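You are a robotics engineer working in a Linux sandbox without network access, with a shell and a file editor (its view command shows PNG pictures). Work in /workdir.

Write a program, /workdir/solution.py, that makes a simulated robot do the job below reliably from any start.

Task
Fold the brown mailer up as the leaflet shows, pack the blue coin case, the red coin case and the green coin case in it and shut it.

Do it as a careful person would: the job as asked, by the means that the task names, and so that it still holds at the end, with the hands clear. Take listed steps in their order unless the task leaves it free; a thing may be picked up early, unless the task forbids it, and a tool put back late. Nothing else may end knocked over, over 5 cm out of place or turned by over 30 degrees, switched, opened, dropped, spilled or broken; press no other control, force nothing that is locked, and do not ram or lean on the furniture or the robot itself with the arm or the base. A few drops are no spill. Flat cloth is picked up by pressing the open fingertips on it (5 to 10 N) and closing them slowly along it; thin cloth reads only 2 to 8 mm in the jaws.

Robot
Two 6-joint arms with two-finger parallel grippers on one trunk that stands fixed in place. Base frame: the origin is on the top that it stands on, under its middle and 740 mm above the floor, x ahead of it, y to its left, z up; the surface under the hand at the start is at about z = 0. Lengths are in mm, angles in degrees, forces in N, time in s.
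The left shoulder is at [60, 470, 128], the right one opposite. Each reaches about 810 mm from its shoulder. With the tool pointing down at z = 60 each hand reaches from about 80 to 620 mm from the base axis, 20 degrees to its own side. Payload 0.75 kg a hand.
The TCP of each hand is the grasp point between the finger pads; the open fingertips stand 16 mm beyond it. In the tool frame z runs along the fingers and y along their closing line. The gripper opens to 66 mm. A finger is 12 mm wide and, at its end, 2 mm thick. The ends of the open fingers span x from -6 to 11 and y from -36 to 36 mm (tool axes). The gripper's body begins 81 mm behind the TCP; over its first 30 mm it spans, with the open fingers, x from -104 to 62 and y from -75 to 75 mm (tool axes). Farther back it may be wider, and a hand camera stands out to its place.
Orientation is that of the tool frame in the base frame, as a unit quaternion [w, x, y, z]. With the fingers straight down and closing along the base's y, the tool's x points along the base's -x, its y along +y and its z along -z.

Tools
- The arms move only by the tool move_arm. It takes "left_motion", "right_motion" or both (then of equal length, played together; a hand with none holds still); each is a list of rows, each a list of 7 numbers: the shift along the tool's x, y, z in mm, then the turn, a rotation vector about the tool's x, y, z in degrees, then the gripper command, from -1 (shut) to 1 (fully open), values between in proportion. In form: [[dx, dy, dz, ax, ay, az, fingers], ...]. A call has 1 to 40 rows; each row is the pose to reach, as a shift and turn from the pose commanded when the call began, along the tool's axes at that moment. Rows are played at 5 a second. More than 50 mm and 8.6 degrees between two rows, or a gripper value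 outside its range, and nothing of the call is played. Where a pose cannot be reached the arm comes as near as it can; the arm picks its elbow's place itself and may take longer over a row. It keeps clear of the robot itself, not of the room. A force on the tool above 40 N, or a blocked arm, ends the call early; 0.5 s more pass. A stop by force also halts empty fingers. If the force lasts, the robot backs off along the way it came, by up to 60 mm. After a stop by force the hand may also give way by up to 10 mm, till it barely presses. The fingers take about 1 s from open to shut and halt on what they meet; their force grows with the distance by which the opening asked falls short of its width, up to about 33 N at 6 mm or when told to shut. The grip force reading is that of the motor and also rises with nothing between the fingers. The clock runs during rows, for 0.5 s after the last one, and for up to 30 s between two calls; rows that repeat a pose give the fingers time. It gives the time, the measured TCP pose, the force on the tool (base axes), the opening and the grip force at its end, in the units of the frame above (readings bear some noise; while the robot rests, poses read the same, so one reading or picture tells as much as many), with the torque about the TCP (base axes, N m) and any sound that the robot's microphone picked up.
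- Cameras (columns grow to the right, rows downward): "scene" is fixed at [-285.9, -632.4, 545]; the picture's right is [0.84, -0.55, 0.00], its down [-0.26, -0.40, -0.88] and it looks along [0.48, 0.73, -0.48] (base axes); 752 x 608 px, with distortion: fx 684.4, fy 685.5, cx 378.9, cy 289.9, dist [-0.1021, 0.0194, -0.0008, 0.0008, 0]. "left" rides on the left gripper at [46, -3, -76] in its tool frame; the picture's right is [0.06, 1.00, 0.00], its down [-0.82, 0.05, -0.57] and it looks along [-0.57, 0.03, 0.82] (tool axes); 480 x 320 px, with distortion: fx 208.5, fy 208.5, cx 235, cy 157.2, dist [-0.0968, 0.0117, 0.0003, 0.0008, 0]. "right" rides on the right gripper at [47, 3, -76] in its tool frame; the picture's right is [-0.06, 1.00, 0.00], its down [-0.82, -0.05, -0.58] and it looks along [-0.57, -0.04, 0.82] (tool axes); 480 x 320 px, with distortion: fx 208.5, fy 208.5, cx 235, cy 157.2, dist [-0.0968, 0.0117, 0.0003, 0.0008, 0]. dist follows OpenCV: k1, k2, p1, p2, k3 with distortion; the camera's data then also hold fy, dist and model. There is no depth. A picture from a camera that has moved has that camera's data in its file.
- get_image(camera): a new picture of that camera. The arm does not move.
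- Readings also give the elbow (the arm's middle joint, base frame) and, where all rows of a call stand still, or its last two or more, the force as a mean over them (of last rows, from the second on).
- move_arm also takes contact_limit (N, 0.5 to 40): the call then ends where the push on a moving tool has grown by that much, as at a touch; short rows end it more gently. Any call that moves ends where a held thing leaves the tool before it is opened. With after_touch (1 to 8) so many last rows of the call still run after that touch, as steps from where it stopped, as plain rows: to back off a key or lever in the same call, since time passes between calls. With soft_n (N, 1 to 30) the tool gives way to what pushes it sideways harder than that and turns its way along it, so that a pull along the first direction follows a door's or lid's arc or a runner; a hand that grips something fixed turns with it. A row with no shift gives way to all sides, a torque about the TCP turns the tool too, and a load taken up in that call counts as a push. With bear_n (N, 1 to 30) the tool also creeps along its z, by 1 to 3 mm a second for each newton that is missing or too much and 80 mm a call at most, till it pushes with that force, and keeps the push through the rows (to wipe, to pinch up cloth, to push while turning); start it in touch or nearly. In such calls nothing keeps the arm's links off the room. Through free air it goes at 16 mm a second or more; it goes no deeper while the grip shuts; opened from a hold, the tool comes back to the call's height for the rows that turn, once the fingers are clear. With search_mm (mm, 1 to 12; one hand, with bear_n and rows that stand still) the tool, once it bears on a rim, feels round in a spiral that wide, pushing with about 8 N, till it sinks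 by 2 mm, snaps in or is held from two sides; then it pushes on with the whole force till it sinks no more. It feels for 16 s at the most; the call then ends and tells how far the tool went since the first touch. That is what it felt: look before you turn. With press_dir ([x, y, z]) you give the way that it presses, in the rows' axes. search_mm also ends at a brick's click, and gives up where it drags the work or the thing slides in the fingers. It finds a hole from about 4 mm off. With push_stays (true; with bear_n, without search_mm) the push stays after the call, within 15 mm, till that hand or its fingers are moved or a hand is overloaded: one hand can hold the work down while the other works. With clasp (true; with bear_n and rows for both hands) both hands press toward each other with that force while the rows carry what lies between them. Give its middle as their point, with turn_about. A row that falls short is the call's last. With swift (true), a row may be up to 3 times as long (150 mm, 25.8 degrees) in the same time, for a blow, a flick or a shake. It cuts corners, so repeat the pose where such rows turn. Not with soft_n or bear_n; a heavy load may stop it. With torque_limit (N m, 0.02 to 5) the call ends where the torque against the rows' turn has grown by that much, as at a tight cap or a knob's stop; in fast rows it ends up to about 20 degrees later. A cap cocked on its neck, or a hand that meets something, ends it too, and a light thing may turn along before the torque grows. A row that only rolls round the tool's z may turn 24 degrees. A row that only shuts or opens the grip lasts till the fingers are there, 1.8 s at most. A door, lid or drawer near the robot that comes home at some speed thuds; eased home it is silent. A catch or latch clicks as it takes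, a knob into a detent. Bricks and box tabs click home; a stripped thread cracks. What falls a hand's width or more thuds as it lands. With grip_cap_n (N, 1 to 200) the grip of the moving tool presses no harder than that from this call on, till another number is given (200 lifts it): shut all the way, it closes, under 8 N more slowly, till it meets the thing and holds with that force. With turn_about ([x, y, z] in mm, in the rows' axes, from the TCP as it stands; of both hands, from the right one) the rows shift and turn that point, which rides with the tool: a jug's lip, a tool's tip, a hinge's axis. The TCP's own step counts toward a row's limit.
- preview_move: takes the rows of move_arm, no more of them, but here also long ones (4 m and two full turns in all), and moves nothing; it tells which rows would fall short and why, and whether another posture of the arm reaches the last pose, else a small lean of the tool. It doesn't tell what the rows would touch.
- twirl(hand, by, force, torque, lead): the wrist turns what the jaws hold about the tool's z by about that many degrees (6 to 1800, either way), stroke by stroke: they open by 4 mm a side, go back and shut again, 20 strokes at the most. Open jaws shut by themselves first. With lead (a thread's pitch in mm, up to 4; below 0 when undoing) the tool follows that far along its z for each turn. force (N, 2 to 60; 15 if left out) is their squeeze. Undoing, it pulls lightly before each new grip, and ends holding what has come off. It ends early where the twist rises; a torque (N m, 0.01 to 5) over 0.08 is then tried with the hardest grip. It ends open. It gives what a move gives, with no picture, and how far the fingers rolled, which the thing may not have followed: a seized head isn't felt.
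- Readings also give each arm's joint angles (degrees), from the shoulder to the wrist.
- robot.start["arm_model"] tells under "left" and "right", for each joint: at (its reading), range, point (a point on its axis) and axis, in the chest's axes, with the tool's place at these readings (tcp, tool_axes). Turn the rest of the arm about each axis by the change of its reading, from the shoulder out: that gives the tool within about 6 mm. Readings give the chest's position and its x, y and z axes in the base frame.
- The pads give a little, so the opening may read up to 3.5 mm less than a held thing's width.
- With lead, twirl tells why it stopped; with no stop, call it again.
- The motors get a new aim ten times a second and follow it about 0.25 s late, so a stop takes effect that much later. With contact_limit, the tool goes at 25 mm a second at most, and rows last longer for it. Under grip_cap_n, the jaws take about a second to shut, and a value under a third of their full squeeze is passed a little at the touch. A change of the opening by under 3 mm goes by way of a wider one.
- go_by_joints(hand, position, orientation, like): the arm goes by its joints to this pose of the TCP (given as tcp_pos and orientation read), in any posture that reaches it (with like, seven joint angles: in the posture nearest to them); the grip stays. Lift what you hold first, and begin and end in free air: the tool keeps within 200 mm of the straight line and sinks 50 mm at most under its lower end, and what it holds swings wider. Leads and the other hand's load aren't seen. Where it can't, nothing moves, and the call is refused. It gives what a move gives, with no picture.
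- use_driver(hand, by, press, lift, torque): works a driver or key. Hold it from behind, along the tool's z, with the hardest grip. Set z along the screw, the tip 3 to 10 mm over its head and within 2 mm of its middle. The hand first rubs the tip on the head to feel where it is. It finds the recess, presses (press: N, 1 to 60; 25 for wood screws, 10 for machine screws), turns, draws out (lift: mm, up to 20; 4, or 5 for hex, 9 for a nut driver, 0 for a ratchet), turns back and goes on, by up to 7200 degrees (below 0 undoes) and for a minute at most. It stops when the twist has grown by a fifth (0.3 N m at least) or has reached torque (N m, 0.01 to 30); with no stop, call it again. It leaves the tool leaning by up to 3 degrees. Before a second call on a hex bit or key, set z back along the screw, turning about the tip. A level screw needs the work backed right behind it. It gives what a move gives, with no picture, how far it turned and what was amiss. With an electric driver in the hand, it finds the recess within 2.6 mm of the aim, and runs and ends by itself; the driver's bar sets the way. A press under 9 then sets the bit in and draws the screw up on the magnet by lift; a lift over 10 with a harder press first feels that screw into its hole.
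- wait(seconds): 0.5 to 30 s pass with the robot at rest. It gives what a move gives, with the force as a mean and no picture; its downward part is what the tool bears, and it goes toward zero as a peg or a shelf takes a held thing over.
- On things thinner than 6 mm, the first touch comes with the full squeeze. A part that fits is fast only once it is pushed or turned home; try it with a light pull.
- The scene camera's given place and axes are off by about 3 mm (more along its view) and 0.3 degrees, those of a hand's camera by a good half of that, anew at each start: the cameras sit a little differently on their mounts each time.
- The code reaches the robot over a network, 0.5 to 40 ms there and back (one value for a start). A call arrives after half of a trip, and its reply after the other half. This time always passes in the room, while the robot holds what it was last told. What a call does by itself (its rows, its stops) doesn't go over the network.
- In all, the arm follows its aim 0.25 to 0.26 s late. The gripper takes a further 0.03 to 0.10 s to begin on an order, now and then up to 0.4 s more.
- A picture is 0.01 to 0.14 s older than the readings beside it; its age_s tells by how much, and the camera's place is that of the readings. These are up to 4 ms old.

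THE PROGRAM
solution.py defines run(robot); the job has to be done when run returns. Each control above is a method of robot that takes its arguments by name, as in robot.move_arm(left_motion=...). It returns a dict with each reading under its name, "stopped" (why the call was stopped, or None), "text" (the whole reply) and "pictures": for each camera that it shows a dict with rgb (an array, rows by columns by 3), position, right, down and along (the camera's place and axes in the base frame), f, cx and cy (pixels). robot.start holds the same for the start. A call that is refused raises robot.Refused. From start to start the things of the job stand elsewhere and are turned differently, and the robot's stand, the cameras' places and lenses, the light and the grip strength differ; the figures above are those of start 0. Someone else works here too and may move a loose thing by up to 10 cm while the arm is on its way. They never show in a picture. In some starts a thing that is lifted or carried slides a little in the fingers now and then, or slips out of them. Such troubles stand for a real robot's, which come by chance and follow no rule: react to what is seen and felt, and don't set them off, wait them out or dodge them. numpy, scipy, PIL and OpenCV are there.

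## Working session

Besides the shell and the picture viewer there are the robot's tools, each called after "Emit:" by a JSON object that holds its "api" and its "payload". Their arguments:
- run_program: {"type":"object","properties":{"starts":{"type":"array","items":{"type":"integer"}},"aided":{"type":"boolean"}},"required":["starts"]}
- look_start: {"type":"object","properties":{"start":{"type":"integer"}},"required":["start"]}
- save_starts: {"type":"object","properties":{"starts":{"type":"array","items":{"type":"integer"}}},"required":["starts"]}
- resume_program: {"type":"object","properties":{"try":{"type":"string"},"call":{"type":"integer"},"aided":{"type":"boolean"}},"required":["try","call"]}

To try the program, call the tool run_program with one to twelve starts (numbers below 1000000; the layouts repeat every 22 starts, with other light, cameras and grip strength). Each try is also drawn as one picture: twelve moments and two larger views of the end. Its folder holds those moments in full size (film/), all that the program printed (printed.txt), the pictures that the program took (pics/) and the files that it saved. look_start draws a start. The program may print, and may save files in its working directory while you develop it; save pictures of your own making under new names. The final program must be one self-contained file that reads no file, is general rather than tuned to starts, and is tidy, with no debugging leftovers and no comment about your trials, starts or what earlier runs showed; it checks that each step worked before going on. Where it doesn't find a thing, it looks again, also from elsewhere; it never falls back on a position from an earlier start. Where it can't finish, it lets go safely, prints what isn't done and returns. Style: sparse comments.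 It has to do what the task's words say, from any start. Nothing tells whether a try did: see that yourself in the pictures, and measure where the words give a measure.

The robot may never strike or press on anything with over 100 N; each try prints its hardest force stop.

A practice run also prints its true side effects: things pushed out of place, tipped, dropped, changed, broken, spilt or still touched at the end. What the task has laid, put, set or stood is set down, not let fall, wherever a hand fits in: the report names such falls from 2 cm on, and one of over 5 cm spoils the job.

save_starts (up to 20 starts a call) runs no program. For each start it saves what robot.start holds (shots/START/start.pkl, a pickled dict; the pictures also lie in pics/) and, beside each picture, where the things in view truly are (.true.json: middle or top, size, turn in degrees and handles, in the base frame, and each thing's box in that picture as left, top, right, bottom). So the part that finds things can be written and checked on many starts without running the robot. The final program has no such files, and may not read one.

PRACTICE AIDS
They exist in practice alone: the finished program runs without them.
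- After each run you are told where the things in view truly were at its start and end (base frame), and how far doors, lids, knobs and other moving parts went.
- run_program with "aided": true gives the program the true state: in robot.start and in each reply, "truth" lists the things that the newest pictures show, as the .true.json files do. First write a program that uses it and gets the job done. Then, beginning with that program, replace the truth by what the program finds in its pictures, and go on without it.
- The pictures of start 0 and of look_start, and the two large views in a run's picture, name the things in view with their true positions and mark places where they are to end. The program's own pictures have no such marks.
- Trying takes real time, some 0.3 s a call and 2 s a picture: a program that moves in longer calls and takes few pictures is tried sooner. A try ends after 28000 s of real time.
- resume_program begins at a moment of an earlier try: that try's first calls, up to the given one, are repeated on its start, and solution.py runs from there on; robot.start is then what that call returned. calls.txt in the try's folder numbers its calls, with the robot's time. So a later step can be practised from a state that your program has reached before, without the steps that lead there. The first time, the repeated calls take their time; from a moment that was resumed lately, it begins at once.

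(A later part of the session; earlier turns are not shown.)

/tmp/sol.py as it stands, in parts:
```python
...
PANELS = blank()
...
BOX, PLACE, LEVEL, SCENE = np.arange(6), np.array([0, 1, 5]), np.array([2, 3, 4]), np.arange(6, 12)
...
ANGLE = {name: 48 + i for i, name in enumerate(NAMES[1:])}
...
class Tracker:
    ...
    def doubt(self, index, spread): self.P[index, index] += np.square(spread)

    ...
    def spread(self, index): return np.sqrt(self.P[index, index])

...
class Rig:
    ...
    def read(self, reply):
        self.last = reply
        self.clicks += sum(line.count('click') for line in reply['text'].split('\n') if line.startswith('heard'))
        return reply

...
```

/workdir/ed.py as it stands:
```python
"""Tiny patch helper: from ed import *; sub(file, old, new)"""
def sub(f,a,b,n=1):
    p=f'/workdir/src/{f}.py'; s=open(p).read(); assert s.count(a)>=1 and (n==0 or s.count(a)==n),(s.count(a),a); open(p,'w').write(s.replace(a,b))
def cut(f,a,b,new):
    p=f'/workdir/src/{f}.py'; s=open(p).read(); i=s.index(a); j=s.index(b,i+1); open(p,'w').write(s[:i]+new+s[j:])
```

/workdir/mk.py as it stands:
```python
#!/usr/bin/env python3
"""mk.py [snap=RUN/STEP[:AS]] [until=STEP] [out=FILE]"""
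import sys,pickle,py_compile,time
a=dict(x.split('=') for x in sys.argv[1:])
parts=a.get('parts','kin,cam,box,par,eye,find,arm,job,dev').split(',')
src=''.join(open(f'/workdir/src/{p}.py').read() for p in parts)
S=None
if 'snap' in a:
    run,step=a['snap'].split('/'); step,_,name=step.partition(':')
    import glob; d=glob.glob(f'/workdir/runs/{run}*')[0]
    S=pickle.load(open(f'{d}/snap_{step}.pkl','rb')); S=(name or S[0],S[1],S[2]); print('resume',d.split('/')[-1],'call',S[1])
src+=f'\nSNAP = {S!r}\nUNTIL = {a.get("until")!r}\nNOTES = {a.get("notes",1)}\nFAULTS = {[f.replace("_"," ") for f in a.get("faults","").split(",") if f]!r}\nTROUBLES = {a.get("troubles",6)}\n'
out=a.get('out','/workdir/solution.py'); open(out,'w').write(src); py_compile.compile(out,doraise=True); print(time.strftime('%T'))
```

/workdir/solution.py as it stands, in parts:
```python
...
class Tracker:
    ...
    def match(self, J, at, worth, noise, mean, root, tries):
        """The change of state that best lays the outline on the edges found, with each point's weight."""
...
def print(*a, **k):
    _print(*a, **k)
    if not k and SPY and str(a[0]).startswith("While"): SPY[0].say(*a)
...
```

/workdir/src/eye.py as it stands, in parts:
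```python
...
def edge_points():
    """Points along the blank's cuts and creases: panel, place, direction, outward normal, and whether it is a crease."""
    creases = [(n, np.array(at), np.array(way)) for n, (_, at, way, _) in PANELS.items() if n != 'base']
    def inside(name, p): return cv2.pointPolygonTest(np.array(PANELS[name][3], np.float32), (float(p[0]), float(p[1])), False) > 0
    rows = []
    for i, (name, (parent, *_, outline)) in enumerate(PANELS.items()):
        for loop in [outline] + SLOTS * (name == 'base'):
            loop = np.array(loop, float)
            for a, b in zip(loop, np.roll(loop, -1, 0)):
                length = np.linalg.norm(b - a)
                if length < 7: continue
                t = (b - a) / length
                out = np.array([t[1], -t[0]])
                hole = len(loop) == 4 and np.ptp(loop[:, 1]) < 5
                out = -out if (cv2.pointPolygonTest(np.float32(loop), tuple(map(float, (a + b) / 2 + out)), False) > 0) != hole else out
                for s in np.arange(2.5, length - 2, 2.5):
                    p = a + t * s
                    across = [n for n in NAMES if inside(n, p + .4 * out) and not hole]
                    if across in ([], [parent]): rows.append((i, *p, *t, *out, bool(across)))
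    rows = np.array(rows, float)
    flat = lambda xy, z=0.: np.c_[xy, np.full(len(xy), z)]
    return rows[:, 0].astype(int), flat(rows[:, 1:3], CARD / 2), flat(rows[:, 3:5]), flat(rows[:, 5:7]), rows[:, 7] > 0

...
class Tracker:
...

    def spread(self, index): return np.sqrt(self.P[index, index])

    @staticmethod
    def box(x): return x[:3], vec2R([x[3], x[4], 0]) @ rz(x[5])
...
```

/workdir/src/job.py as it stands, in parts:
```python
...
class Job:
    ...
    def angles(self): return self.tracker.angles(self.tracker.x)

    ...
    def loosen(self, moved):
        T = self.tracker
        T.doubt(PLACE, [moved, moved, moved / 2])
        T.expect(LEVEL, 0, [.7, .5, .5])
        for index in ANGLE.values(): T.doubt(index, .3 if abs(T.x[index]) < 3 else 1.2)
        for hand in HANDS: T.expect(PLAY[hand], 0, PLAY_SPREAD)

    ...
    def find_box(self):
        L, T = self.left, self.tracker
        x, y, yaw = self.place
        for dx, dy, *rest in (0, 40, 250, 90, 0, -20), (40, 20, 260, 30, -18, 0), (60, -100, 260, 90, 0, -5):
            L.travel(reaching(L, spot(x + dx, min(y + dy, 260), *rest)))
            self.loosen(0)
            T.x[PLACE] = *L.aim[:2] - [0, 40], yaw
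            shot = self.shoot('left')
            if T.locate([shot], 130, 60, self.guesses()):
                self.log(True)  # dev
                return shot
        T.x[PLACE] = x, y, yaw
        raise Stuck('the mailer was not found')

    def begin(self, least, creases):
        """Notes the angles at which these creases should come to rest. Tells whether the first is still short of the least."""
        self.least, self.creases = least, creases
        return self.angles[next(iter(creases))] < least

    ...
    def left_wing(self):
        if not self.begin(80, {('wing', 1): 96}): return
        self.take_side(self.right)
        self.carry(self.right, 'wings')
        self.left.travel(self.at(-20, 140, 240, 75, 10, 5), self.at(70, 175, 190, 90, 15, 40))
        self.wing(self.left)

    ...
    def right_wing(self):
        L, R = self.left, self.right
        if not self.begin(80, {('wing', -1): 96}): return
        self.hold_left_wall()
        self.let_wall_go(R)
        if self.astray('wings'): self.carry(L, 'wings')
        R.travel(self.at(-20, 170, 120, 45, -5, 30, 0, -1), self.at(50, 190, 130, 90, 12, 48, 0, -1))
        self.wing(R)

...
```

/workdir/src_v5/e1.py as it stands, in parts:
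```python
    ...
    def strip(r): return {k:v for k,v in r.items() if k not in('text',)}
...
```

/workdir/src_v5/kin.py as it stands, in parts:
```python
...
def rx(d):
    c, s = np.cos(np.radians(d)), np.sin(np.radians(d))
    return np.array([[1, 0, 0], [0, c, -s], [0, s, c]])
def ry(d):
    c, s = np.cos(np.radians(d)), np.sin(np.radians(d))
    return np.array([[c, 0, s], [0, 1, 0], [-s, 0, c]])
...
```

```bash
cd /workdir && cat src/kin.py src/cam.py src/box.py src/par.py src/find.py src/arm.py
```

```text
import numpy as np
from scipy.spatial.transform import Rotation as Rot
from scipy.ndimage import gaussian_filter1d

def rot(axis, deg):
    axis = np.asarray(axis, float)
    return Rot.from_rotvec(axis / np.linalg.norm(axis) * np.radians(deg)).as_matrix()
def rx(d):
    c, s = np.cos(np.radians(d)), np.sin(np.radians(d))
    return np.array([[1, 0, 0], [0, c, -s], [0, s, c]])
def ry(d):
    c, s = np.cos(np.radians(d)), np.sin(np.radians(d))
    return np.array([[c, 0, s], [0, 1, 0], [-s, 0, c]])
def rz(d):
    c, s = np.cos(np.radians(d)), np.sin(np.radians(d))
    return np.array([[c, -s, 0], [s, c, 0], [0, 0, 1]])
def q2R(q): return Rot.from_quat([q[1], q[2], q[3], q[0]]).as_matrix()
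def R2q(R):
    q = Rot.from_matrix(R).as_quat()
    return [float(q[3]), float(q[0]), float(q[1]), float(q[2])]
def rvec(R): return Rot.from_matrix(R).as_rotvec(degrees=True)
def vec2R(v): return Rot.from_rotvec(v, degrees=True).as_matrix()
def unit(v): return v / np.linalg.norm(v)
def cs(deg): return np.array([np.cos(np.radians(deg)), np.sin(np.radians(deg))])

SHOULDER = {'left': np.array([60., 470., 128.]), 'right': np.array([60., -470., 128.])}
SIDE = {'left': 1, 'right': -1}
UPPER, FORE, HAND, CRANK = 305.94, 300.0, 199.7, 11.31
LIMITS = np.array([[-175, 175], [-104, 70], [2, 178], [-175, 175], [-105, 126], [-175, 175]], float)

def chain(hand, q):
    """Points on the six joint axes, the axes, and the tool's pose."""
    s = SIDE[hand]
    A = rz(-s * q[0])
    p0 = SHOULDER[hand]
    elbow = p0 + A @ ry(q[1] + CRANK)[:, 2] * UPPER
    B = A @ ry(q[1] + q[2])
    wrist = elbow + B[:, 2] * FORE
    C = B @ rz(-s * q[3])
    D = C @ ry(q[4])
    R = D @ rz(-s * q[5])
    p = wrist + D[:, 2] * HAND
    axes = np.array([[0, 0, -s], A[:, 1], A[:, 1], -s * B[:, 2], C[:, 1], -s * D[:, 2]])
    return np.array([p0, p0, elbow, wrist, wrist, wrist]), axes, p, R

def fk(hand, q): return chain(hand, q)[2:]

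def jacobian(hand, q):
    pts, axes, p, _ = chain(hand, q)
    return np.vstack([np.cross(axes, p - pts).T, axes.T])

def ik(hand, p, R, like=None):
    s = SIDE[hand]
    w = np.asarray(p) - R[:, 2] * HAND - SHOULDER[hand]
    az = np.degrees(np.arctan2(w[1], w[0]))
    d = np.linalg.norm(w)
    if d > UPPER + FORE - 1: return None
    polar = np.degrees(np.arctan2(np.hypot(w[0], w[1]), w[2]))
    a = np.degrees(np.arccos(np.clip((UPPER ** 2 + d * d - FORE ** 2) / (2 * UPPER * d), -1, 1)))
    b = np.degrees(np.arccos(np.clip((FORE ** 2 + d * d - UPPER ** 2) / (2 * FORE * d), -1, 1)))
    q1 = polar - a - CRANK
    q2 = polar + b - q1
    M = (rz(az) @ ry(q1 + q2)).T @ R
    pitch = np.degrees(np.arccos(np.clip(M[2, 2], -1, 1)))
    r1 = np.degrees(np.arctan2(M[1, 2], M[0, 2]))
    r2 = np.degrees(np.arctan2(M[2, 1], -M[2, 0]))
    wrap = lambda x: (x + 180) % 360 - 180
    qs = [np.array([-s * az, q1, q2, -s * r1, pitch, -s * r2]),
          np.array([-s * az, q1, q2, wrap(-s * r1 + 180), -pitch, wrap(-s * r2 + 180)])]
    return qs[0] if like is None else min(qs, key=lambda q: np.abs(q - like).sum())

def joints(reading, hand): return np.array(reading[hand + '_joint angles'])[[0, 1, 3, 4, 5, 6]]

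def read_joints(reading, hand):
    q = joints(reading, hand)
    fine = ik(hand, np.array(reading[hand + '_tcp_pos']), q2R(reading[hand + '_orientation']), q)
    return q if fine is None or np.abs(fine - q).max() > 1.5 else fine
import copy
import cv2

class Cam:
    """A picture with its lens; C holds the camera's right, down and along as columns."""
    def __init__(self, pic):
        self.rgb = np.asarray(pic['rgb'])
        self.p = np.array(pic['position'], float)
        u, _, vt = np.linalg.svd(np.array([pic['right'], pic['down'], pic['along']], float).T)
        self.C = u @ vt
        self.f = np.array([pic['f'], pic.get('fy', pic['f'])], float)
        self.c = np.array([pic['cx'], pic['cy']], float)
        self.dist = np.array(pic.get('dist', [0] * 5), float)
        self.h, self.w = self.rgb.shape[:2]

    def project(self, X, p=None, C=None):
        Y = (np.asarray(X, float) - (self.p if p is None else p)) @ (self.C if C is None else C)
        z = np.maximum(Y[..., 2], 1e-3)
        x, y = np.clip(Y[..., 0] / z, -2.2, 2.2), np.clip(Y[..., 1] / z, -2.2, 2.2)
        k1, k2, p1, p2, k3 = self.dist
        r = x * x + y * y
        g = 1 + r * (k1 + r * (k2 + r * k3))
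        uv = np.stack([x * g + 2 * p1 * x * y + p2 * (r + 2 * x * x), y * g + p1 * (r + 2 * y * y) + 2 * p2 * x * y], -1)
        return np.where(((Y[..., 2] > 5) & (r < 4))[..., None], uv * self.f + self.c, -1e3)

    def rays(self, uv):
        K = np.array([[self.f[0], 0, self.c[0]], [0, self.f[1], self.c[1]], [0, 0, 1]])
        crit = (cv2.TERM_CRITERIA_COUNT, 20, 0)
        xy = cv2.undistortPointsIter(np.asarray(uv, float).reshape(-1, 1, 2), K, self.dist, None, None, crit)[:, 0]
        return np.c_[xy, np.ones(len(xy))] @ self.C.T

    def on_plane(self, uv, z):
        d = self.rays(uv)
        return self.p + d * ((z - self.p[2]) / d[:, 2])[:, None]

def both(half): return half + [(u, -v) for u, v in half[::-1]]

def blank():
    """Each panel's parent, a point on its crease, the way out from it, and its outline, all on the flat blank.
    u runs toward the lid and v to the left of that."""
    notch = [(-112.3, 10), (-105, 7), (-102, 0.01)]
    panels = {
        'base': (None, None, None, both([(-55.5, 93.4), (55.5, 93.4)])),
        'front': ('base', (-55.5, 0), (-1, 0), both([(-55.5, 89.8), (-112.3, 89.8)] + notch)),
        'back': ('base', (55.5, 0), (1, 0), both([(55.5, 89.8), (113.4, 89.8)])),
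        'lid': ('back', (113.4, 0), (1, 0), both([(113.4, 82), (221.1, 82)])),
        'tuck': ('lid', (221.1, 0), (1, 0), both([(221.1, 76.5), (255, 76.5), (266.5, 71.5), (272, 60)]))}
    for s in (1, -1):
        def add(name, parent, v, outline):
            panels[name, s] = (parent, (0, s * v), (0, s), [(a, s * b) for a, b in outline])
        ear = [(58.5, 89.8), (58.5, 137.7), (62, 141.2), (94, 141.2), (109, 116), (111, 89.8)]
        add('back ear', 'back', 89.8, ear)
        add('front ear', 'front', 89.8, [(-a, b) for a, b in ear])
        add('outer', 'base', 93.4, [(-56.8, 93.4), (-56.8, 151.2), (56.8, 151.2), (56.8, 93.4)])
        add('top', ('outer', s), 151.2, [(-52.5, 151.2), (-52.5, 158.2), (52.5, 158.2), (52.5, 151.2)])
        add('inner', ('top', s), 158.2, [(-52.5, 158.2), (-50.5, 214), (-39, 214), (-38, 216.6), (-20, 216.6), (-19, 214),
                                         (19, 214), (20, 216.6), (38, 216.6), (39, 214), (50.5, 214), (52.5, 158.2)])
        add('wing', 'lid', 82, [(117, 82), (117.5, 90), (120, 96), (129.5, 108), (146, 120), (162.5, 132.3), (197.6, 132.3), (216, 82)])
    return panels

PANELS = blank()
CARD = 3.
SLOTS = [[(a * u, b * v) for u, v in ((17, 84.5), (41, 84.5), (41, 88.5), (17, 88.5))] for a in (1, -1) for b in (1, -1)]

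def fold(angles):
    """For each panel, the turn and shift that take it from the flat blank to its place at these angles."""
    out = {}
    for name, (parent, at, way, _) in PANELS.items():
        if parent is None:
            out[name] = np.eye(3), np.zeros(3)
            continue
        A, t = out[parent]
        h = np.array([*at, CARD / 2])
        R = rot([way[1], -way[0], 0], angles.get(name, 0))
        out[name] = A @ R, t + A @ (h - R @ h)
    return out

def held(cam, lu=0, lv=0):
    """A hand that points down with its camera toward this bearing, then leans its wrist toward +u and +v."""
    return vec2R([-lv, lu, 0]) @ rz(cam) @ np.diag([1., -1, -1])

HANDS = ('left', 'right')
ZERO_SPREAD = np.array([.8, .5, .7, 1.6, 1.3, 2.8])
PLAY_SPREAD = np.array([.1, .07, .13, .12, .2, .15])
TRUST, CLUTTER = .3, .25
FINGER = np.array([[-18, -1, -38], [-5, -1, 16], [10, -1, 16], [10, 2, 16], [18, 24, -36]])

CASES = {'blue': (84, 46), 'red': (60, 44), 'green': (44, 44)}
CASE_HEIGHT, TRAY = 16, 4
# The card's glow warms all in the box. Each colour is sought there with the card balanced to this tint.
CARD_TINT = {'blue': (.78, .7, .485), 'red': (1, .725, .485), 'green': (.97, .725, .47)}

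def coloured(rgb, colour):
    r, g, b = np.moveaxis(cv2.GaussianBlur(rgb.astype(np.float32), (0, 0), .7) + 6, 2, 0)
    if colour == 'blue': return (b > 1.03 * r) & (b > 1.05 * g)
    if colour == 'green': return (g > r) & (g > 1.13 * b)
    return (r > 1.45 * g) & (g - b < .27 * (r - g))

def sample(cam, image, points):
    uv = cam.project(points).astype(np.float32)
    return cv2.remap(image.astype(np.float32), uv[..., 0], uv[..., 1], cv2.INTER_LINEAR)

def plane(xs, ys, z): return np.stack([*np.meshgrid(xs, ys), np.full((len(ys), len(xs)), z)], 2)

def table_edge(tracker, shots):
    """Where the table begins, along x."""
    xs, slope = np.arange(-110, -20, .5), 0
    grid, (origin, B) = plane(xs, np.arange(60, 380, 2.), 0), tracker.box(tracker.x)
    cell = np.clip(np.round((((grid - origin) @ B)[..., :2] + [140, 220]) * 2), 0, 879).astype(int)
    for shot in shots:
        cam = tracker.placed(shot)
        bare = cv2.erode(np.uint8((SHEET[cell[..., 1], cell[..., 0]] < 0) & (sample(cam, shot.unhidden, grid) > .99)), np.ones((5, 21)))
        slope += (np.gradient(sample(cam, shot.tone, grid), axis=1) * bare[..., None]).sum(0)
    return xs[np.argmax(gaussian_filter1d(np.linalg.norm(slope, axis=1), 3))]

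class CaseView:
    """A picture that is searched for coin cases."""
    def __init__(self, shot, cam):
        self.cam, self.unhidden = cam, shot.unhidden
        self.masks = {colour: coloured(cam.rgb, colour) * shot.unhidden for colour in CASES}
        self.maps = np.array([np.where(shot.unhidden > 0, edge, .3) for edge in shot.edginess(.06)])

    def spots(self, colour, floor):
        """Places where a patch of this colour about as large as a case lies."""
        grid = plane(np.arange(-70, 370, 3.), np.arange(-430, 400, 3.), floor + 12)
        plan, r = sample(self.cam, self.masks[colour], grid), 3 * np.hypot(*np.mgrid[-24:25, -24:25])
        disc, ring = r < 48, (r > 58) & (r < 72)
        lump = cv2.filter2D(cv2.GaussianBlur(plan, (0, 0), 3), -1, disc / disc.sum() - 1.6 * ring / ring.sum())
        top = (lump == cv2.dilate(lump, np.ones((19, 19)))) & (lump > .03)
        return grid[top][np.argsort(-lump[top])[:3], :2]

    def scan(self, colour, floor, place, steps, turns):
        view, half, parts = (self.cam.p - [*place[:2], floor]) @ rz(place[2]), np.array(CASES[colour]) / 2, []
        for out in cs(np.arange(0, 360, 90)).T:
            along = np.array([-out[1], out[0]])
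            for z in [CASE_HEIGHT] + [0] * bool(view[:2] @ out > .15 * view[2]):
                parts += [[*(out + t * along) * half, floor + z, *along, 0] for t in np.linspace(-.8, .8, 9)]
        return scan(self.cam, self.maps, *np.split(np.array(parts), 2, 1), place, place[2], steps, turns)[0]

    def fit(self, colour, floor, spot, yaws, reach):
        """The best fit of a case's outline near a spot: how well its edges and its colour match, and its place."""
        best = max((self.scan(colour, floor, [*spot, yaw], np.arange(-reach, reach + 1, 2.), np.arange(-12, 15, 6.)) for yaw in yaws), key=lambda f: f[0])
        edges, *place = self.scan(colour, floor, best[1:], np.arange(-3, 3.1, .5), np.arange(-5, 5.1, 1))
        top = plane(*[np.linspace(-k, k, 20) / 2 for k in CASES[colour]], floor + 10) @ rz(place[2]).T + [*place[:2], 0]
        shares = {c: sample(self.cam, mask, top).mean() for c, mask in self.masks.items()}
        around = np.c_[cs(np.arange(0, 360, 10)).T * (np.array(CASES[colour]) * .7 + 14), np.full(36, floor + 10)] @ rz(place[2]).T + [*place[:2], 0]
        return edges, shares.pop(colour) - max(shares.values()) - 3 * sample(self.cam, self.masks[colour], around[None]).mean(), np.array(place)

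    def room(self, colour, grip):
        """How far it is from either side of a case to its neighbours, along the closing line of this grip."""
        others, rooms = sum(mask for c, mask in self.masks.items() if c != colour), []
        for side in 1, -1:
            lane = plane(np.arange(-14, 15, 2.), side * (CASES[colour][1] / 2 + np.arange(26)), TRAY + 12) @ rz(grip[3]).T + [*grip[:2], 0]
            rooms.append(np.argmax(np.r_[sample(self.cam, others, lane).mean(1) > .3, True]))
        return np.array(rooms)

def find_case(views, colour, floor):
    """The place and bearing of a coin case, or None."""
    found = [(0, None)]
    for view in views:
        for spot in view.spots(colour, floor):
            edges, tint, place = view.fit(colour, floor, spot, range(0, 180, 30), 22)
            if edges > .7 and tint > .08: found.append((edges + .3 * min(tint, .5), place))
    return max(found, key=lambda f: f[0])[1]

FRICTION = np.array([.18, .45, .52, .16, .19, .2])
COMPLY = np.array([.25, .14, .16, .23, .23, .5])
SAG = np.array([[0, 0, 0, 0], [-.98, -.87, -.15, -.26], [0, -.3, -.14, .4], [0, 0, -.92, -.16], [0, 0, -.39, -.19], [0, 0, 0, .85]])
TIP = np.array([2.5, 0, 16])

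class Stuck(Exception):
    pass

def levers(hand, q):
    pts, axes, p, R = chain(hand, q)
    links = np.array([pts[2] - pts[1], pts[3] - pts[2], p - pts[3], R[:, 0] * 100])
    return axes @ np.cross(links, [0, 0, -1]).T / 300

def jaw(gap): return float(np.clip(gap / 33 - 1, -1, 1))

class Arm:
    """A pose is x, y, z of the point between the fingertips, the three angles of held(), the opening and the force
    that the tips are to exert. The soft joints are led ahead of their aim by their sag, their friction and that force."""

    def __init__(self, rig, hand):
        self.rig, self.hand = rig, hand
        self.offset, self.lean = np.zeros((2, 6))
        self.aim = np.array([0, 0, 0, 100 * SIDE[hand], 0, 0, 66., 0, 0, 0])
        self.resync()

    def resync(self):
        self.cmd, self.q_aim = self.tcp, self.q
        self.aim = np.r_[self.pose, self.aim[6], 0, 0, 0]

    @property
    def tcp(self):
        r = self.rig.last
        return np.array(r[self.hand + '_tcp_pos']), q2R(r[self.hand + '_orientation'])

    @property
    def q(self): return read_joints(self.rig.last, self.hand)

    @property
    def pose(self): return self.pose_at(self.q)

    def pose_at(self, q):
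        p, R = fk(self.hand, q + self.offset)
        w = -R[:, 2]
        lean = w[:2] / max(np.hypot(*w[:2]), 1e-9) * np.degrees(np.arccos(np.clip(w[2], -1, 1)))
        x = vec2R([-lean[1], lean[0], 0]).T @ R[:, 0]
        cam = (np.degrees(np.arctan2(x[1], x[0])) - self.aim[3] + 180) % 360 - 180 + self.aim[3]
        return np.r_[p + R @ TIP, cam, lean]

    def calibrate(self, offset):
        self.offset = offset
        self.aim[:6] = self.pose_at(self.q_aim)

    @property
    def gap(self): return self.rig.last[self.hand + '_finger_gap']

    @property
    def force(self): return np.array(self.rig.last[self.hand + '_ft_force'])

    @property
    def bearing(self): return self.aim[9] < 0

    @property
    def miss(self): return self.pose[:3] - self.aim[:3]

    def solve(self, x, like):
        R = held(*x[3:6])
        q = ik(self.hand, x[:3] - R @ TIP, R, like)
        if q is None or (q - self.offset < LIMITS[:, 0] + 1).any() or (q - self.offset > LIMITS[:, 1] - 1).any():
            raise Stuck(f'the {self.hand} arm cannot reach {np.round(x[:6])}')
        return q - self.offset

    def led(self, q, load=(0, 0, 0)):
        push = COMPLY * (load @ jacobian(self.hand, q)[:3]) / 1000
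        lever = levers(self.hand, q)
        friction = FRICTION + [0, .56 * abs(lever[1] @ [1, .7, .3, 0]), 0, 0, 0, 0]
        return fk(self.hand, q + (SAG * lever).sum(1) + friction * self.lean + push)

    def swing(self, x):
        """Goes by the joints, which also ties later rows to a known commanded pose."""
        q = self.solve(x, self.q_aim)
        self.lean = np.clip((q - self.q_aim) / .15, -1, 1)
        p, R = self.led(q)
        self.rig.read(self.rig.robot.go_by_joints(hand=self.hand, position=p.tolist(), orientation=R2q(R), like=np.insert(q, 2, 0).tolist()))
        self.cmd, self.q_aim, self.aim = (p, R), q, np.r_[x[:6], self.aim[6], 0, 0, 0]

    def route(self, poses, step=12., turn=6., ease=False):
        """Rows of even pace from the present aim through these poses."""
        way = np.array([self.aim, *poses], float)
        d = np.diff(way, axis=0)
        spin = [np.linalg.norm(rvec(held(*a[3:6]).T @ held(*(a[3:6] + e[3:6] / 8)))) * 8 for a, e in zip(way, d)]
        cost = np.max([np.linalg.norm(d[:, :3], axis=1) / step, np.array(spin) / turn, np.abs(d[:, 6]) / 16], 0)
        s = np.r_[0, np.cumsum(cost + 1e-6)]
        pace = np.ones(max(1, int(np.ceil(s[-1] - 1e-3))))
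        if ease: pace = np.r_[.4, pace, .35]
        return list(np.array([np.interp(np.cumsum(pace) / pace.sum() * s[-1], s, c) for c in way.T]).T)

    def commands(self, rows):
        qs = [self.q_aim]
        for x in rows:
            qs.append(self.solve(x, qs[-1]))
        out = []
        for q, x in zip(qs[1:], rows):
            self.lean = np.clip(self.lean + (q - self.q_aim) / .15, -1, 1)
            self.q_aim, self.aim = q, np.array(x, float)
            out.append((*self.led(q, x[7:]), jaw(x[6])))
        return out

    def even(self, commands, step, turn):
        """Splits commands that lie too far apart for one row."""
        a, out = self.cmd, []
        for b in commands:
            d, w = b[0] - a[0], rvec(a[1].T @ b[1])
            n = max(1, int(np.ceil(max(np.linalg.norm(d) / step, np.linalg.norm(w) / turn))))
            out += [(a[0] + d * k / n, a[1] @ vec2R(w * k / n), b[2]) for k in range(1, n + 1)]
            a = b
        return out

    def play(self, rows, swift=False):
        commands = self.even(self.commands(rows), *((140, 25) if swift else (48, 8.4)))
        for i in range(0, len(commands), 40):
            (p0, R0), part = self.cmd, commands[i:i + 40]
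            motion = [[*map(float, R0.T @ (p - p0)), *map(float, rvec(R0.T @ R)), g] for p, R, g in part]
            reply = self.rig.read(self.rig.robot.move_arm(**{self.hand + '_motion': motion}, swift=swift))
            self.cmd = part[-1][:2]
            if reply['stopped'] or 'out of reach' in reply['text']:
                self.resync()
                raise Stuck(str(reply['stopped'] or 'out of reach'))

    def follow(self, poses, step=12., turn=6.): self.play(self.route(poses, step, turn))

    def travel(self, *poses): self.play(self.route(poses, 42, 13, True), swift=True)

    def moved(self, dx=0., dy=0., dz=0., gap=None):
        x = self.aim.copy()
        x[:3] += dx, dy, dz
        if gap is not None: x[6] = gap
        return x

    def press(self, z, force):
        """Comes down on a surface at about this height and goes on pressing on it."""
        while self.force[2] < 7 or self.pose[2] > z + 6:
            if self.aim[2] < z - 22: raise Stuck(f'the {self.hand} hand found nothing to press on')
            self.follow([self.moved(dz=-1.5)])
        self.rig.robot.say('      touch', self.hand, round(self.pose[2] - z, 1), round(self.aim[2] - z, 1), self.force)  # dev
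        self.bear(self.pose[2], force)

    def bear(self, z, force):
        x = np.r_[self.aim[:2], z, self.aim[3:9], -force]
        self.q_aim = self.solve(x, self.q_aim)
        self.follow([x])

    def unload(self, dz=8.):
        x = self.moved()
        x[2], x[7:] = max(x[2], self.pose[2]) + dz, 0
        return x

class Rig:
    """Both arms, the latest readings, and the number of clicks heard so far."""
    def __init__(self, robot):
        self.robot, self.last, self.clicks = robot, robot.start, 0
        self.left, self.right = Arm(self, 'left'), Arm(self, 'right')

    def read(self, reply):
        self.last = reply
        self.clicks += sum(line.count('click') for line in reply['text'].split('\n') if line.startswith('heard'))
        return reply
```

```bash
cd /workdir && cp -r src src_v6 && python3 - <<'E'
from ed import *
sub('job',"""            self.loosen(0)
            T.x[PLACE] = *L.aim[:2] - [0, 40], yaw
""","""            self.loosen(0)
            for name in 'front', 'back', 'lid', 'tuck': T.doubt(ANGLE[name], 4 * (self.angles['back'] > 30))
            T.x[PLACE] = *L.aim[:2] - [0, 40], yaw
""")
sub('job',"        if not self.begin(80, {('wing', 1): 96}): return\n","        self.begin(80, {('wing', 1): 96})\n")
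sub('job',"        if not self.begin(80, {('wing', -1): 96}): return\n","        self.begin(80, {('wing', -1): 96})\n")
E
sed -n 262,286p src/job.py; ./mk.py snap=061_start50/blue_coin_case until=left_wing
```

```text
            L.play([L.moved(gap=gap) for gap in span(44, 0, 6)] + [L.moved(gap=0)] * 2)
            self.note('pinched', L)  # dev
            L.follow([L.unload(3), loaded(np.r_[L.aim[:2] + 40 * way, 8, L.aim[3:]], [*12 * way, 0])], step=8)
            self.note('pulled', L)  # dev
            L.follow([loaded(np.r_[L.pose[:2], L.aim[2:]], [0, 0, 0])] + [loaded(np.r_[L.pose[:2], L.aim[2:6], 50, 0, 0, 0], [0, 0, 0])] * 2)
            L.travel(L.moved(dz=70))
        raise Stuck('the cloth clings to the blank')

    def push_cloth_back(self):
        """Pushes back any part of the cloth that reaches into the room that the folding needs."""
        L, limit = self.left, self.table_edge + 420
        grid = plane(np.arange(250, limit + 12, 3.), np.arange(20, 380, 3.), 3)
        for _ in range(5):
            _, cam = self.view_cloth()
            red = grid[cv2.erode(np.uint8(sample(cam, coloured(cam.rgb, 'red'), grid) > .5), np.ones((5, 5))) > 0]
            self.robot.say(f'[{self.robot.n}]   cloth', len(red), red[np.argmin(red[:, 0])] if len(red) else '')  # dev
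            if not len(red) or red[:, 0].min() > limit: return
            nearest = red[np.argmin(red[:, 0])]
            x, y, _ = red[np.linalg.norm(red - nearest, axis=1) < 22].mean(0)
            press = reaching(L, spot(x, y, 2, 90, -3, -10, 0))
            self.hold(L, press, raised(press, 50), force=8)
            L.follow([reaching(L, L.moved(dx=limit + 42 - x))], step=12)
            self.let_go(L)
            L.travel(L.moved(dz=60))

resume 061_start50 call 199
06:53:42
```

Emit:
{"api": "resume_program", "payload": {"try": "061_start50", "call": 199, "aided": true}}

```text
start 50: the program ran to its end; ended at 403 s after 79 calls; force stops 0; side effects: none; picture: runs/064_start50/film.png
truly, at the start (base frame, mm): brown mailer middle [57.0, 178.0, 2.0], turned -75.0 degrees; blue coin case middle [63.0, -183.0, 12.0], turned -89.0 degrees; red coin case middle [148.0, -186.0, 12.0], turned -97.0 degrees; green coin case middle [233.0, -189.0, 12.0], turned -86.0 degrees; red cloth middle [432.0, 130.0, 10.0], its own corners [[387.0, 323.0, 1.0], [374.0, -62.0, 1.0], [503.0, -63.0, 1.0], [478.0, 325.0, 2.0]], 41% lying open; brown mailer right lid wing middle [246.0, 122.0, 2.0], turned to 0.0 degrees (shut 90.0, open 0.0); brown mailer tuck flap middle [295.0, 243.0, 2.0], turned to -0.0 degrees (shut 90.0, open 0.0); brown mailer lid middle [219.0, 222.0, 2.0], turned to -0.0 degrees (shut 90.0, open 0.0); brown mailer right back ear middle [167.0, 90.0, 2.0], turned to 0.0 degrees (shut 90.0, open 0.0); brown tray middle [460.0, -230.0, 15.0], turned -90.0 degrees; grey goods tray middle [148.0, -186.0, 6.0], turned -92.0 degrees; leaflet middle [622.0, 152.0, 133.0], turned -94.0 degrees; brown mailer back wall middle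 [139.0, 200.0, 2.0], turned to -0.0 degrees (shut 90.0, open 0.0); brown mailer right wall top middle [98.0, 29.0, 2.0], turned to 0.0 degrees (shut 90.0, open 0.0); brown mailer right outer wall middle [89.0, 60.0, 2.0], turned to -0.0 degrees (shut 90.0, open 0.0); brown mailer right inner wall middle [106.0, -2.0, 2.0], turned to 0.0 degrees (shut 90.0, open 0.0)
truly, at the end (base frame, mm): brown mailer middle [146.0, 128.0, 2.0], turned -30.0 degrees; blue coin case middle [119.0, 142.0, 11.0], turned 59.0 degrees; brown mailer inside top [148.0, 131.0, 3.0], turned -30.0 degrees; red coin case middle [170.0, 114.0, 11.0], turned 60.0 degrees; green coin case middle [145.0, 129.0, 27.0], turned -29.0 degrees; brown mailer right wall top middle [224.0, 83.0, 60.0], turned to 78.1 degrees (shut 90.0, open 0.0); brown mailer right lid wing middle [264.0, 127.0, 114.0], turned to -0.0 degrees (shut 90.0, open 0.0); brown mailer right inner wall middle [221.0, 85.0, 32.0], turned to 101.1 degrees (shut 90.0, open 0.0); brown mailer right outer wall middle [227.0, 82.0, 31.0], turned to 89.6 degrees (shut 90.0, open 0.0); brown mailer right back ear middle [241.0, 113.0, 31.0], turned to 89.5 degrees (shut 90.0, open 0.0); brown mailer lid middle [174.0, 178.0, 113.0], turned to 8.8 degrees (shut 90.0, open 0.0); brown mailer front wall middle [117.0, 78.0, 30.0], turned to 87.0 degrees (shut 90.0, open 0.0); brown mailer tuck flap middle [172.0, 173.0, 192.0], turned to 1.1 degrees (shut 90.0, open 0.0); brown mailer back wall middle [175.0, 179.0, 31.0], turned to 84.7 degrees (shut 90.0, open 0.0); brown mailer left lid wing middle [85.0, 229.0, 114.0], turned to -0.1 degrees (shut 90.0, open 0.0); brown mailer left wall top middle [67.0, 173.0, 60.0], turned to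 79.7 degrees (shut 90.0, open 0.0)
truly, parts that move: brown mailer right lid wing turns from 90 (shut) to 0 (open) degrees: 0 at the start, 0 to 0.2 on the way, -0 at the end; brown mailer tuck flap turns from 90 (shut) to 0 (open) degrees: -0 at the start, -0 to 3.2 on the way, 1.1 at the end; brown mailer lid turns from 90 (shut) to 0 (open) degrees: -0 at the start, -0.1 to 22.8 on the way, 8.8 at the end; brown mailer right back ear turns from 90 (shut) to 0 (open) degrees: 0 at the start, -26.8 to 150.1 on the way, 89.5 at the end; brown mailer back wall turns from 90 (shut) to 0 (open) degrees: -0 at the start, -0 to 147.4 on the way, 84.7 at the end; brown mailer right wall top turns from 90 (shut) to 0 (open) degrees: 0 at the start, 0 to 90.8 on the way, 78.1 at the end; brown mailer right outer wall turns from 90 (shut) to 0 (open) degrees: -0 at the start, -1.2 to 90.5 on the way, 89.6 at the end; brown mailer right inner wall turns from 90 (shut) to 0 (open) degrees: 0 at the start, 0 to 118.4 on the way, 101.1 at the end
Letting go: the blue coin case is not where it was.
```

```bash
cd /workdir && cat runs/064_start50/notes.txt | cut -c1-220
```

```text
== blue_coin_case 199 291.2 0
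[205] to_packing<pack [147 126 61] d[1.3 -1.7 0.8] back=85 front=87 Linner=100 Ltop=80 lid=9 Rbe=90 Rinner=101!98 Router=90 Rtop=78!81 q=218/0.67 
[209]   case blue [  67.5 -183.    91. ] ([63.0, -183.0, 12.0], -89.0)
[211]   case blue [  66. -183.   92.] ([63.0, -183.0, 12.0], -89.0) 0.84 0.29
      room 10.0 10.0
[213]   case blue [  73. -190.   90.] ([91.0, -195.0, 12.0], -92.0) 0.3 -0.11
TROUBLE Stuck('the blue coin case is not where it was') <lambda>:1589 pack:1410 pick:1395
[216] trouble [147 126 61] d[1.3 -1.7 0.8] Louter=90 | l miss[0.3 -1.7 4.3] F[-2 -1 1] g63.7 | r miss[-0.5 -0.7 -0.7] F[1 -0 3] g63.7
[226] find_box [148 126 60] d[1.8 -2.1 0.5] Rinner=101!98 q=130/0.72  25 15 25 26 1
[230]   case blue [  96.5 -197.5   88. ] ([91.0, -195.0, 12.0], -92.0)
[232]   case blue [  93.5 -195.5   88. ] ([91.0, -195.0, 12.0], -92.0) 0.85 0.33
      room 4.0 10.0
[234]   case blue [  92.5 -194.5   88. ] ([91.0, -195.0, 12.0], -92.0) 0.86 0.4
      room 4.0 10.0
[237] over box [148 126 60] d[1.8 -2.1 0.5] blue[-3 25 82 0 1] | r miss[0.6 0.1 0.2] F[-13 -7 -2] g44.9
      slid 0.4 0.81 44.9
[243] look_inside<pack [147 128 61] d[1.2 -0.1 0.8] blue[-1 25 11 0 0] Lbe=90 Rinner=101!99 q=136/0.70 
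      inside {'blue': 349}
== red_coin_case 244 351.5 98
[247]   case red [ 153.5 -185.5   84. ] ([148.0, -186.0, 12.0], -97.0)
[249]   case red [ 149. -187.   84.] ([148.0, -186.0, 12.0], -97.0) 0.97 0.55
      room 11.0 11.0
[251]   case red [ 149.  -186.5   84. ] ([148.0, -186.0, 12.0], -97.0) 0.97 0.52
      room 11.0 11.0
[254] over box [147 128 61] d[1.2 -0.1 0.8] red[-3 -29 82 0 1] | r miss[-0.8 -0.8 -0 ] F[-11 -5 -3] g42.9
      slid -0.7 0.8 42.9
[260] look_inside<pack [146 129 61] d[0.5 1.1 0.9] blue[-1 30 11 -1 0] Rtop=78!81 tuck=1!-1 red[-1 -28 11 0 0] q=135/0.71 
      inside {'red': 245, 'blue': 412}
== green_coin_case 261 379.5 137
[264]   case green [ 239. -188.   95.] ([233.0, -189.0, 12.0], -86.0)
[266]   case green [ 232.5 -189.    95. ] ([233.0, -189.0, 12.0], -86.0) 0.86 0.42
      room 11.0 11.0
[268]   case green [ 232.  -188.5   94. ] ([233.0, -189.0, 12.0], -86.0) 0.79 0.43
      room 11.0 11.0
[271] over box [146 129 61] d[0.5 1.1 0.9] green[-2 1 79 -89 0] | r miss[-0.8 0.8 -0.4] F[-10 -5 -2] g43.0
      slid -0.1 0.74 43.0
[277] look_inside<pack [147 129 61] d[0.7 0.9 0.9] Rtop=78!81 green[ 0 1 27 -89 0] | r miss[0.6 0.7 4.8] F[-1 -1 -3] g66.0 q=155/0.73 
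      inside {'green': 181, 'red': 150, 'blue': 229}
== left_wing 278 403.0 170
```

```bash
cd /workdir && cat > final.py <<'E'
#!/usr/bin/env python3
"""Builds the final solution.py (or the file given)."""
import sys,re,ast,py_compile
HEAD='''"""Folds the mailer, packs the three coin cases in it and shuts it.

Lengths are in mm, angles in degrees and forces in N. The mailer is tracked as a hinged model whose
edges are fitted to the pictures; the same fit calibrates the soft arms.
"""
import copy

import cv2
import numpy as np
from scipy.ndimage import gaussian_filter1d
from scipy.spatial.transform import Rotation as Rot
'''
lines=[]
for p in 'kin,cam,box,par,eye,find,arm,job'.split(','):
    lines+=['']+[l.rstrip() for l in open(f'/workdir/src/{p}.py') if not l.rstrip().endswith('# dev') and not re.match(r'(import|from) ',l)]
src='\n'.join(lines)+'\n'
tree=ast.parse(src); L=src.split('\n'); out=[]; prev=None; end=0
for node in tree.body:
    start=min([node.lineno]+[d.lineno for d in getattr(node,'decorator_list',[])])-1
    between=L[end:start]; notes=[l for l in between if l.strip()]
    block=isinstance(node,(ast.FunctionDef,ast.ClassDef))
    gap=2 if block or prev else 1 if (prev is None or '' in between) else 0
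    out+=['']*gap+notes+L[start:node.end_lineno]; prev=block; end=node.end_lineno
src=HEAD+'\n'.join(out)+'\n'
path=sys.argv[1] if len(sys.argv)>1 else '/workdir/solution.py'
open(path,'w').write(src); py_compile.compile(path,doraise=True)
tree=ast.parse(src)
used={n.id for n in ast.walk(tree) if isinstance(n,ast.Name) and isinstance(n.ctx,ast.Load)}|{n.attr for n in ast.walk(tree) if isinstance(n,ast.Attribute) and isinstance(n.ctx,ast.Load)}
defs={n.name for n in ast.walk(tree) if isinstance(n,(ast.FunctionDef,ast.ClassDef))}|{n.id for n in ast.walk(tree) if isinstance(n,ast.Name) and isinstance(n.ctx,ast.Store)}|{n.attr for n in ast.walk(tree) if isinstance(n,ast.Attribute) and isinstance(n.ctx,ast.Store)}
print('unused:',sorted(defs-used-{'run','__init__','_'}))
for f in ast.walk(tree):
    if isinstance(f,ast.FunctionDef):
        st={n.id for n in ast.walk(f) if isinstance(n,ast.Name) and isinstance(n.ctx,ast.Store)}|{a.arg for a in f.args.args}
        ld={n.id for n in ast.walk(f) if isinstance(n,ast.Name) and isinstance(n.ctx,ast.Load)}
        if st-ld-{'_','self'}: print('  local',f.name,st-ld-{'_','self'})
print(len(src.split('\n')),'lines; longest',max(map(len,src.split('\n'))), '; dev words:',re.findall(r'\.say|\.note\(|\.log|truth|pickle|open\(',src))
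E
chmod +x final.py; ./final.py v/final_test.py; python3 -m pyflakes v/final_test.py 2>&1 | head; grep -n "on_plane\|\.rays\|\.spread(\|rx(" *.py | cut -d: -f1 | sort | uniq -c
```

```text
unused: ['on_plane', 'rx']
  local edge_points {'creases'}
1636 lines; longest 191 ; dev words: ['.log', '.log']
python3.13: No module named pyflakes
      1 s2.py
      1 s3.py
      3 sol_aided_v1.py
      3 solution.py
```

```bash
cd /workdir && python3 - <<'E'
from ed import *
cut('kin',"def rx(d):","def ry(d):","")
s=open('src/cam.py').read(); s=s[:s.index("\n    def rays")]; open('src/cam.py','w').write(s)
sub('eye',"    def spread(self, index): return np.sqrt(self.P[index, index])\n\n","")
sub('eye',"    creases = [(n, np.array(at), np.array(way)) for n, (_, at, way, _) in PANELS.items() if n != 'base']\n","")
E
grep -n "\.spread(" src/{job,dev,eye,find}.py; head -20 src/kin.py; tail -5 src/cam.py; ./final.py v/final_test.py; grep -n "\.log" v/final_test.py; ./mk.py; df -h /workdir | tail -1; du -sh runs
```

```text
import numpy as np
from scipy.spatial.transform import Rotation as Rot
from scipy.ndimage import gaussian_filter1d

def rot(axis, deg):
    axis = np.asarray(axis, float)
    return Rot.from_rotvec(axis / np.linalg.norm(axis) * np.radians(deg)).as_matrix()
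def ry(d):
    c, s = np.cos(np.radians(d)), np.sin(np.radians(d))
    return np.array([[c, 0, s], [0, 1, 0], [-s, 0, c]])
def rz(d):
    c, s = np.cos(np.radians(d)), np.sin(np.radians(d))
    return np.array([[c, -s, 0], [s, c, 0], [0, 0, 1]])
def q2R(q): return Rot.from_quat([q[1], q[2], q[3], q[0]]).as_matrix()
def R2q(R):
    q = Rot.from_matrix(R).as_quat()
    return [float(q[3]), float(q[0]), float(q[1]), float(q[2])]
def rvec(R): return Rot.from_matrix(R).as_rotvec(degrees=True)
def vec2R(v): return Rot.from_rotvec(v, degrees=True).as_matrix()
def unit(v): return v / np.linalg.norm(v)
        k1, k2, p1, p2, k3 = self.dist
        r = x * x + y * y
        g = 1 + r * (k1 + r * (k2 + r * k3))
        uv = np.stack([x * g + 2 * p1 * x * y + p2 * (r + 2 * x * x), y * g + p1 * (r + 2 * y * y) + 2 * p2 * x * y], -1)
        return np.where(((Y[..., 2] > 5) & (r < 4))[..., None], uv * self.f + self.c, -1e3)
unused: []
1618 lines; longest 191 ; dev words: ['.log', '.log']
265:        r, g, b = np.moveaxis(np.log(rgb + 12), 2, 0)
399:        def score(z, sigma): return TRUST * np.log1p(shares(z, sigma).sum(2) / CLUTTER).sum(1) - .5 * (z * z).sum(1)
07:06:18
/dev/vda        252G  5.1G   77G   7% /
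3.5G	runs
```

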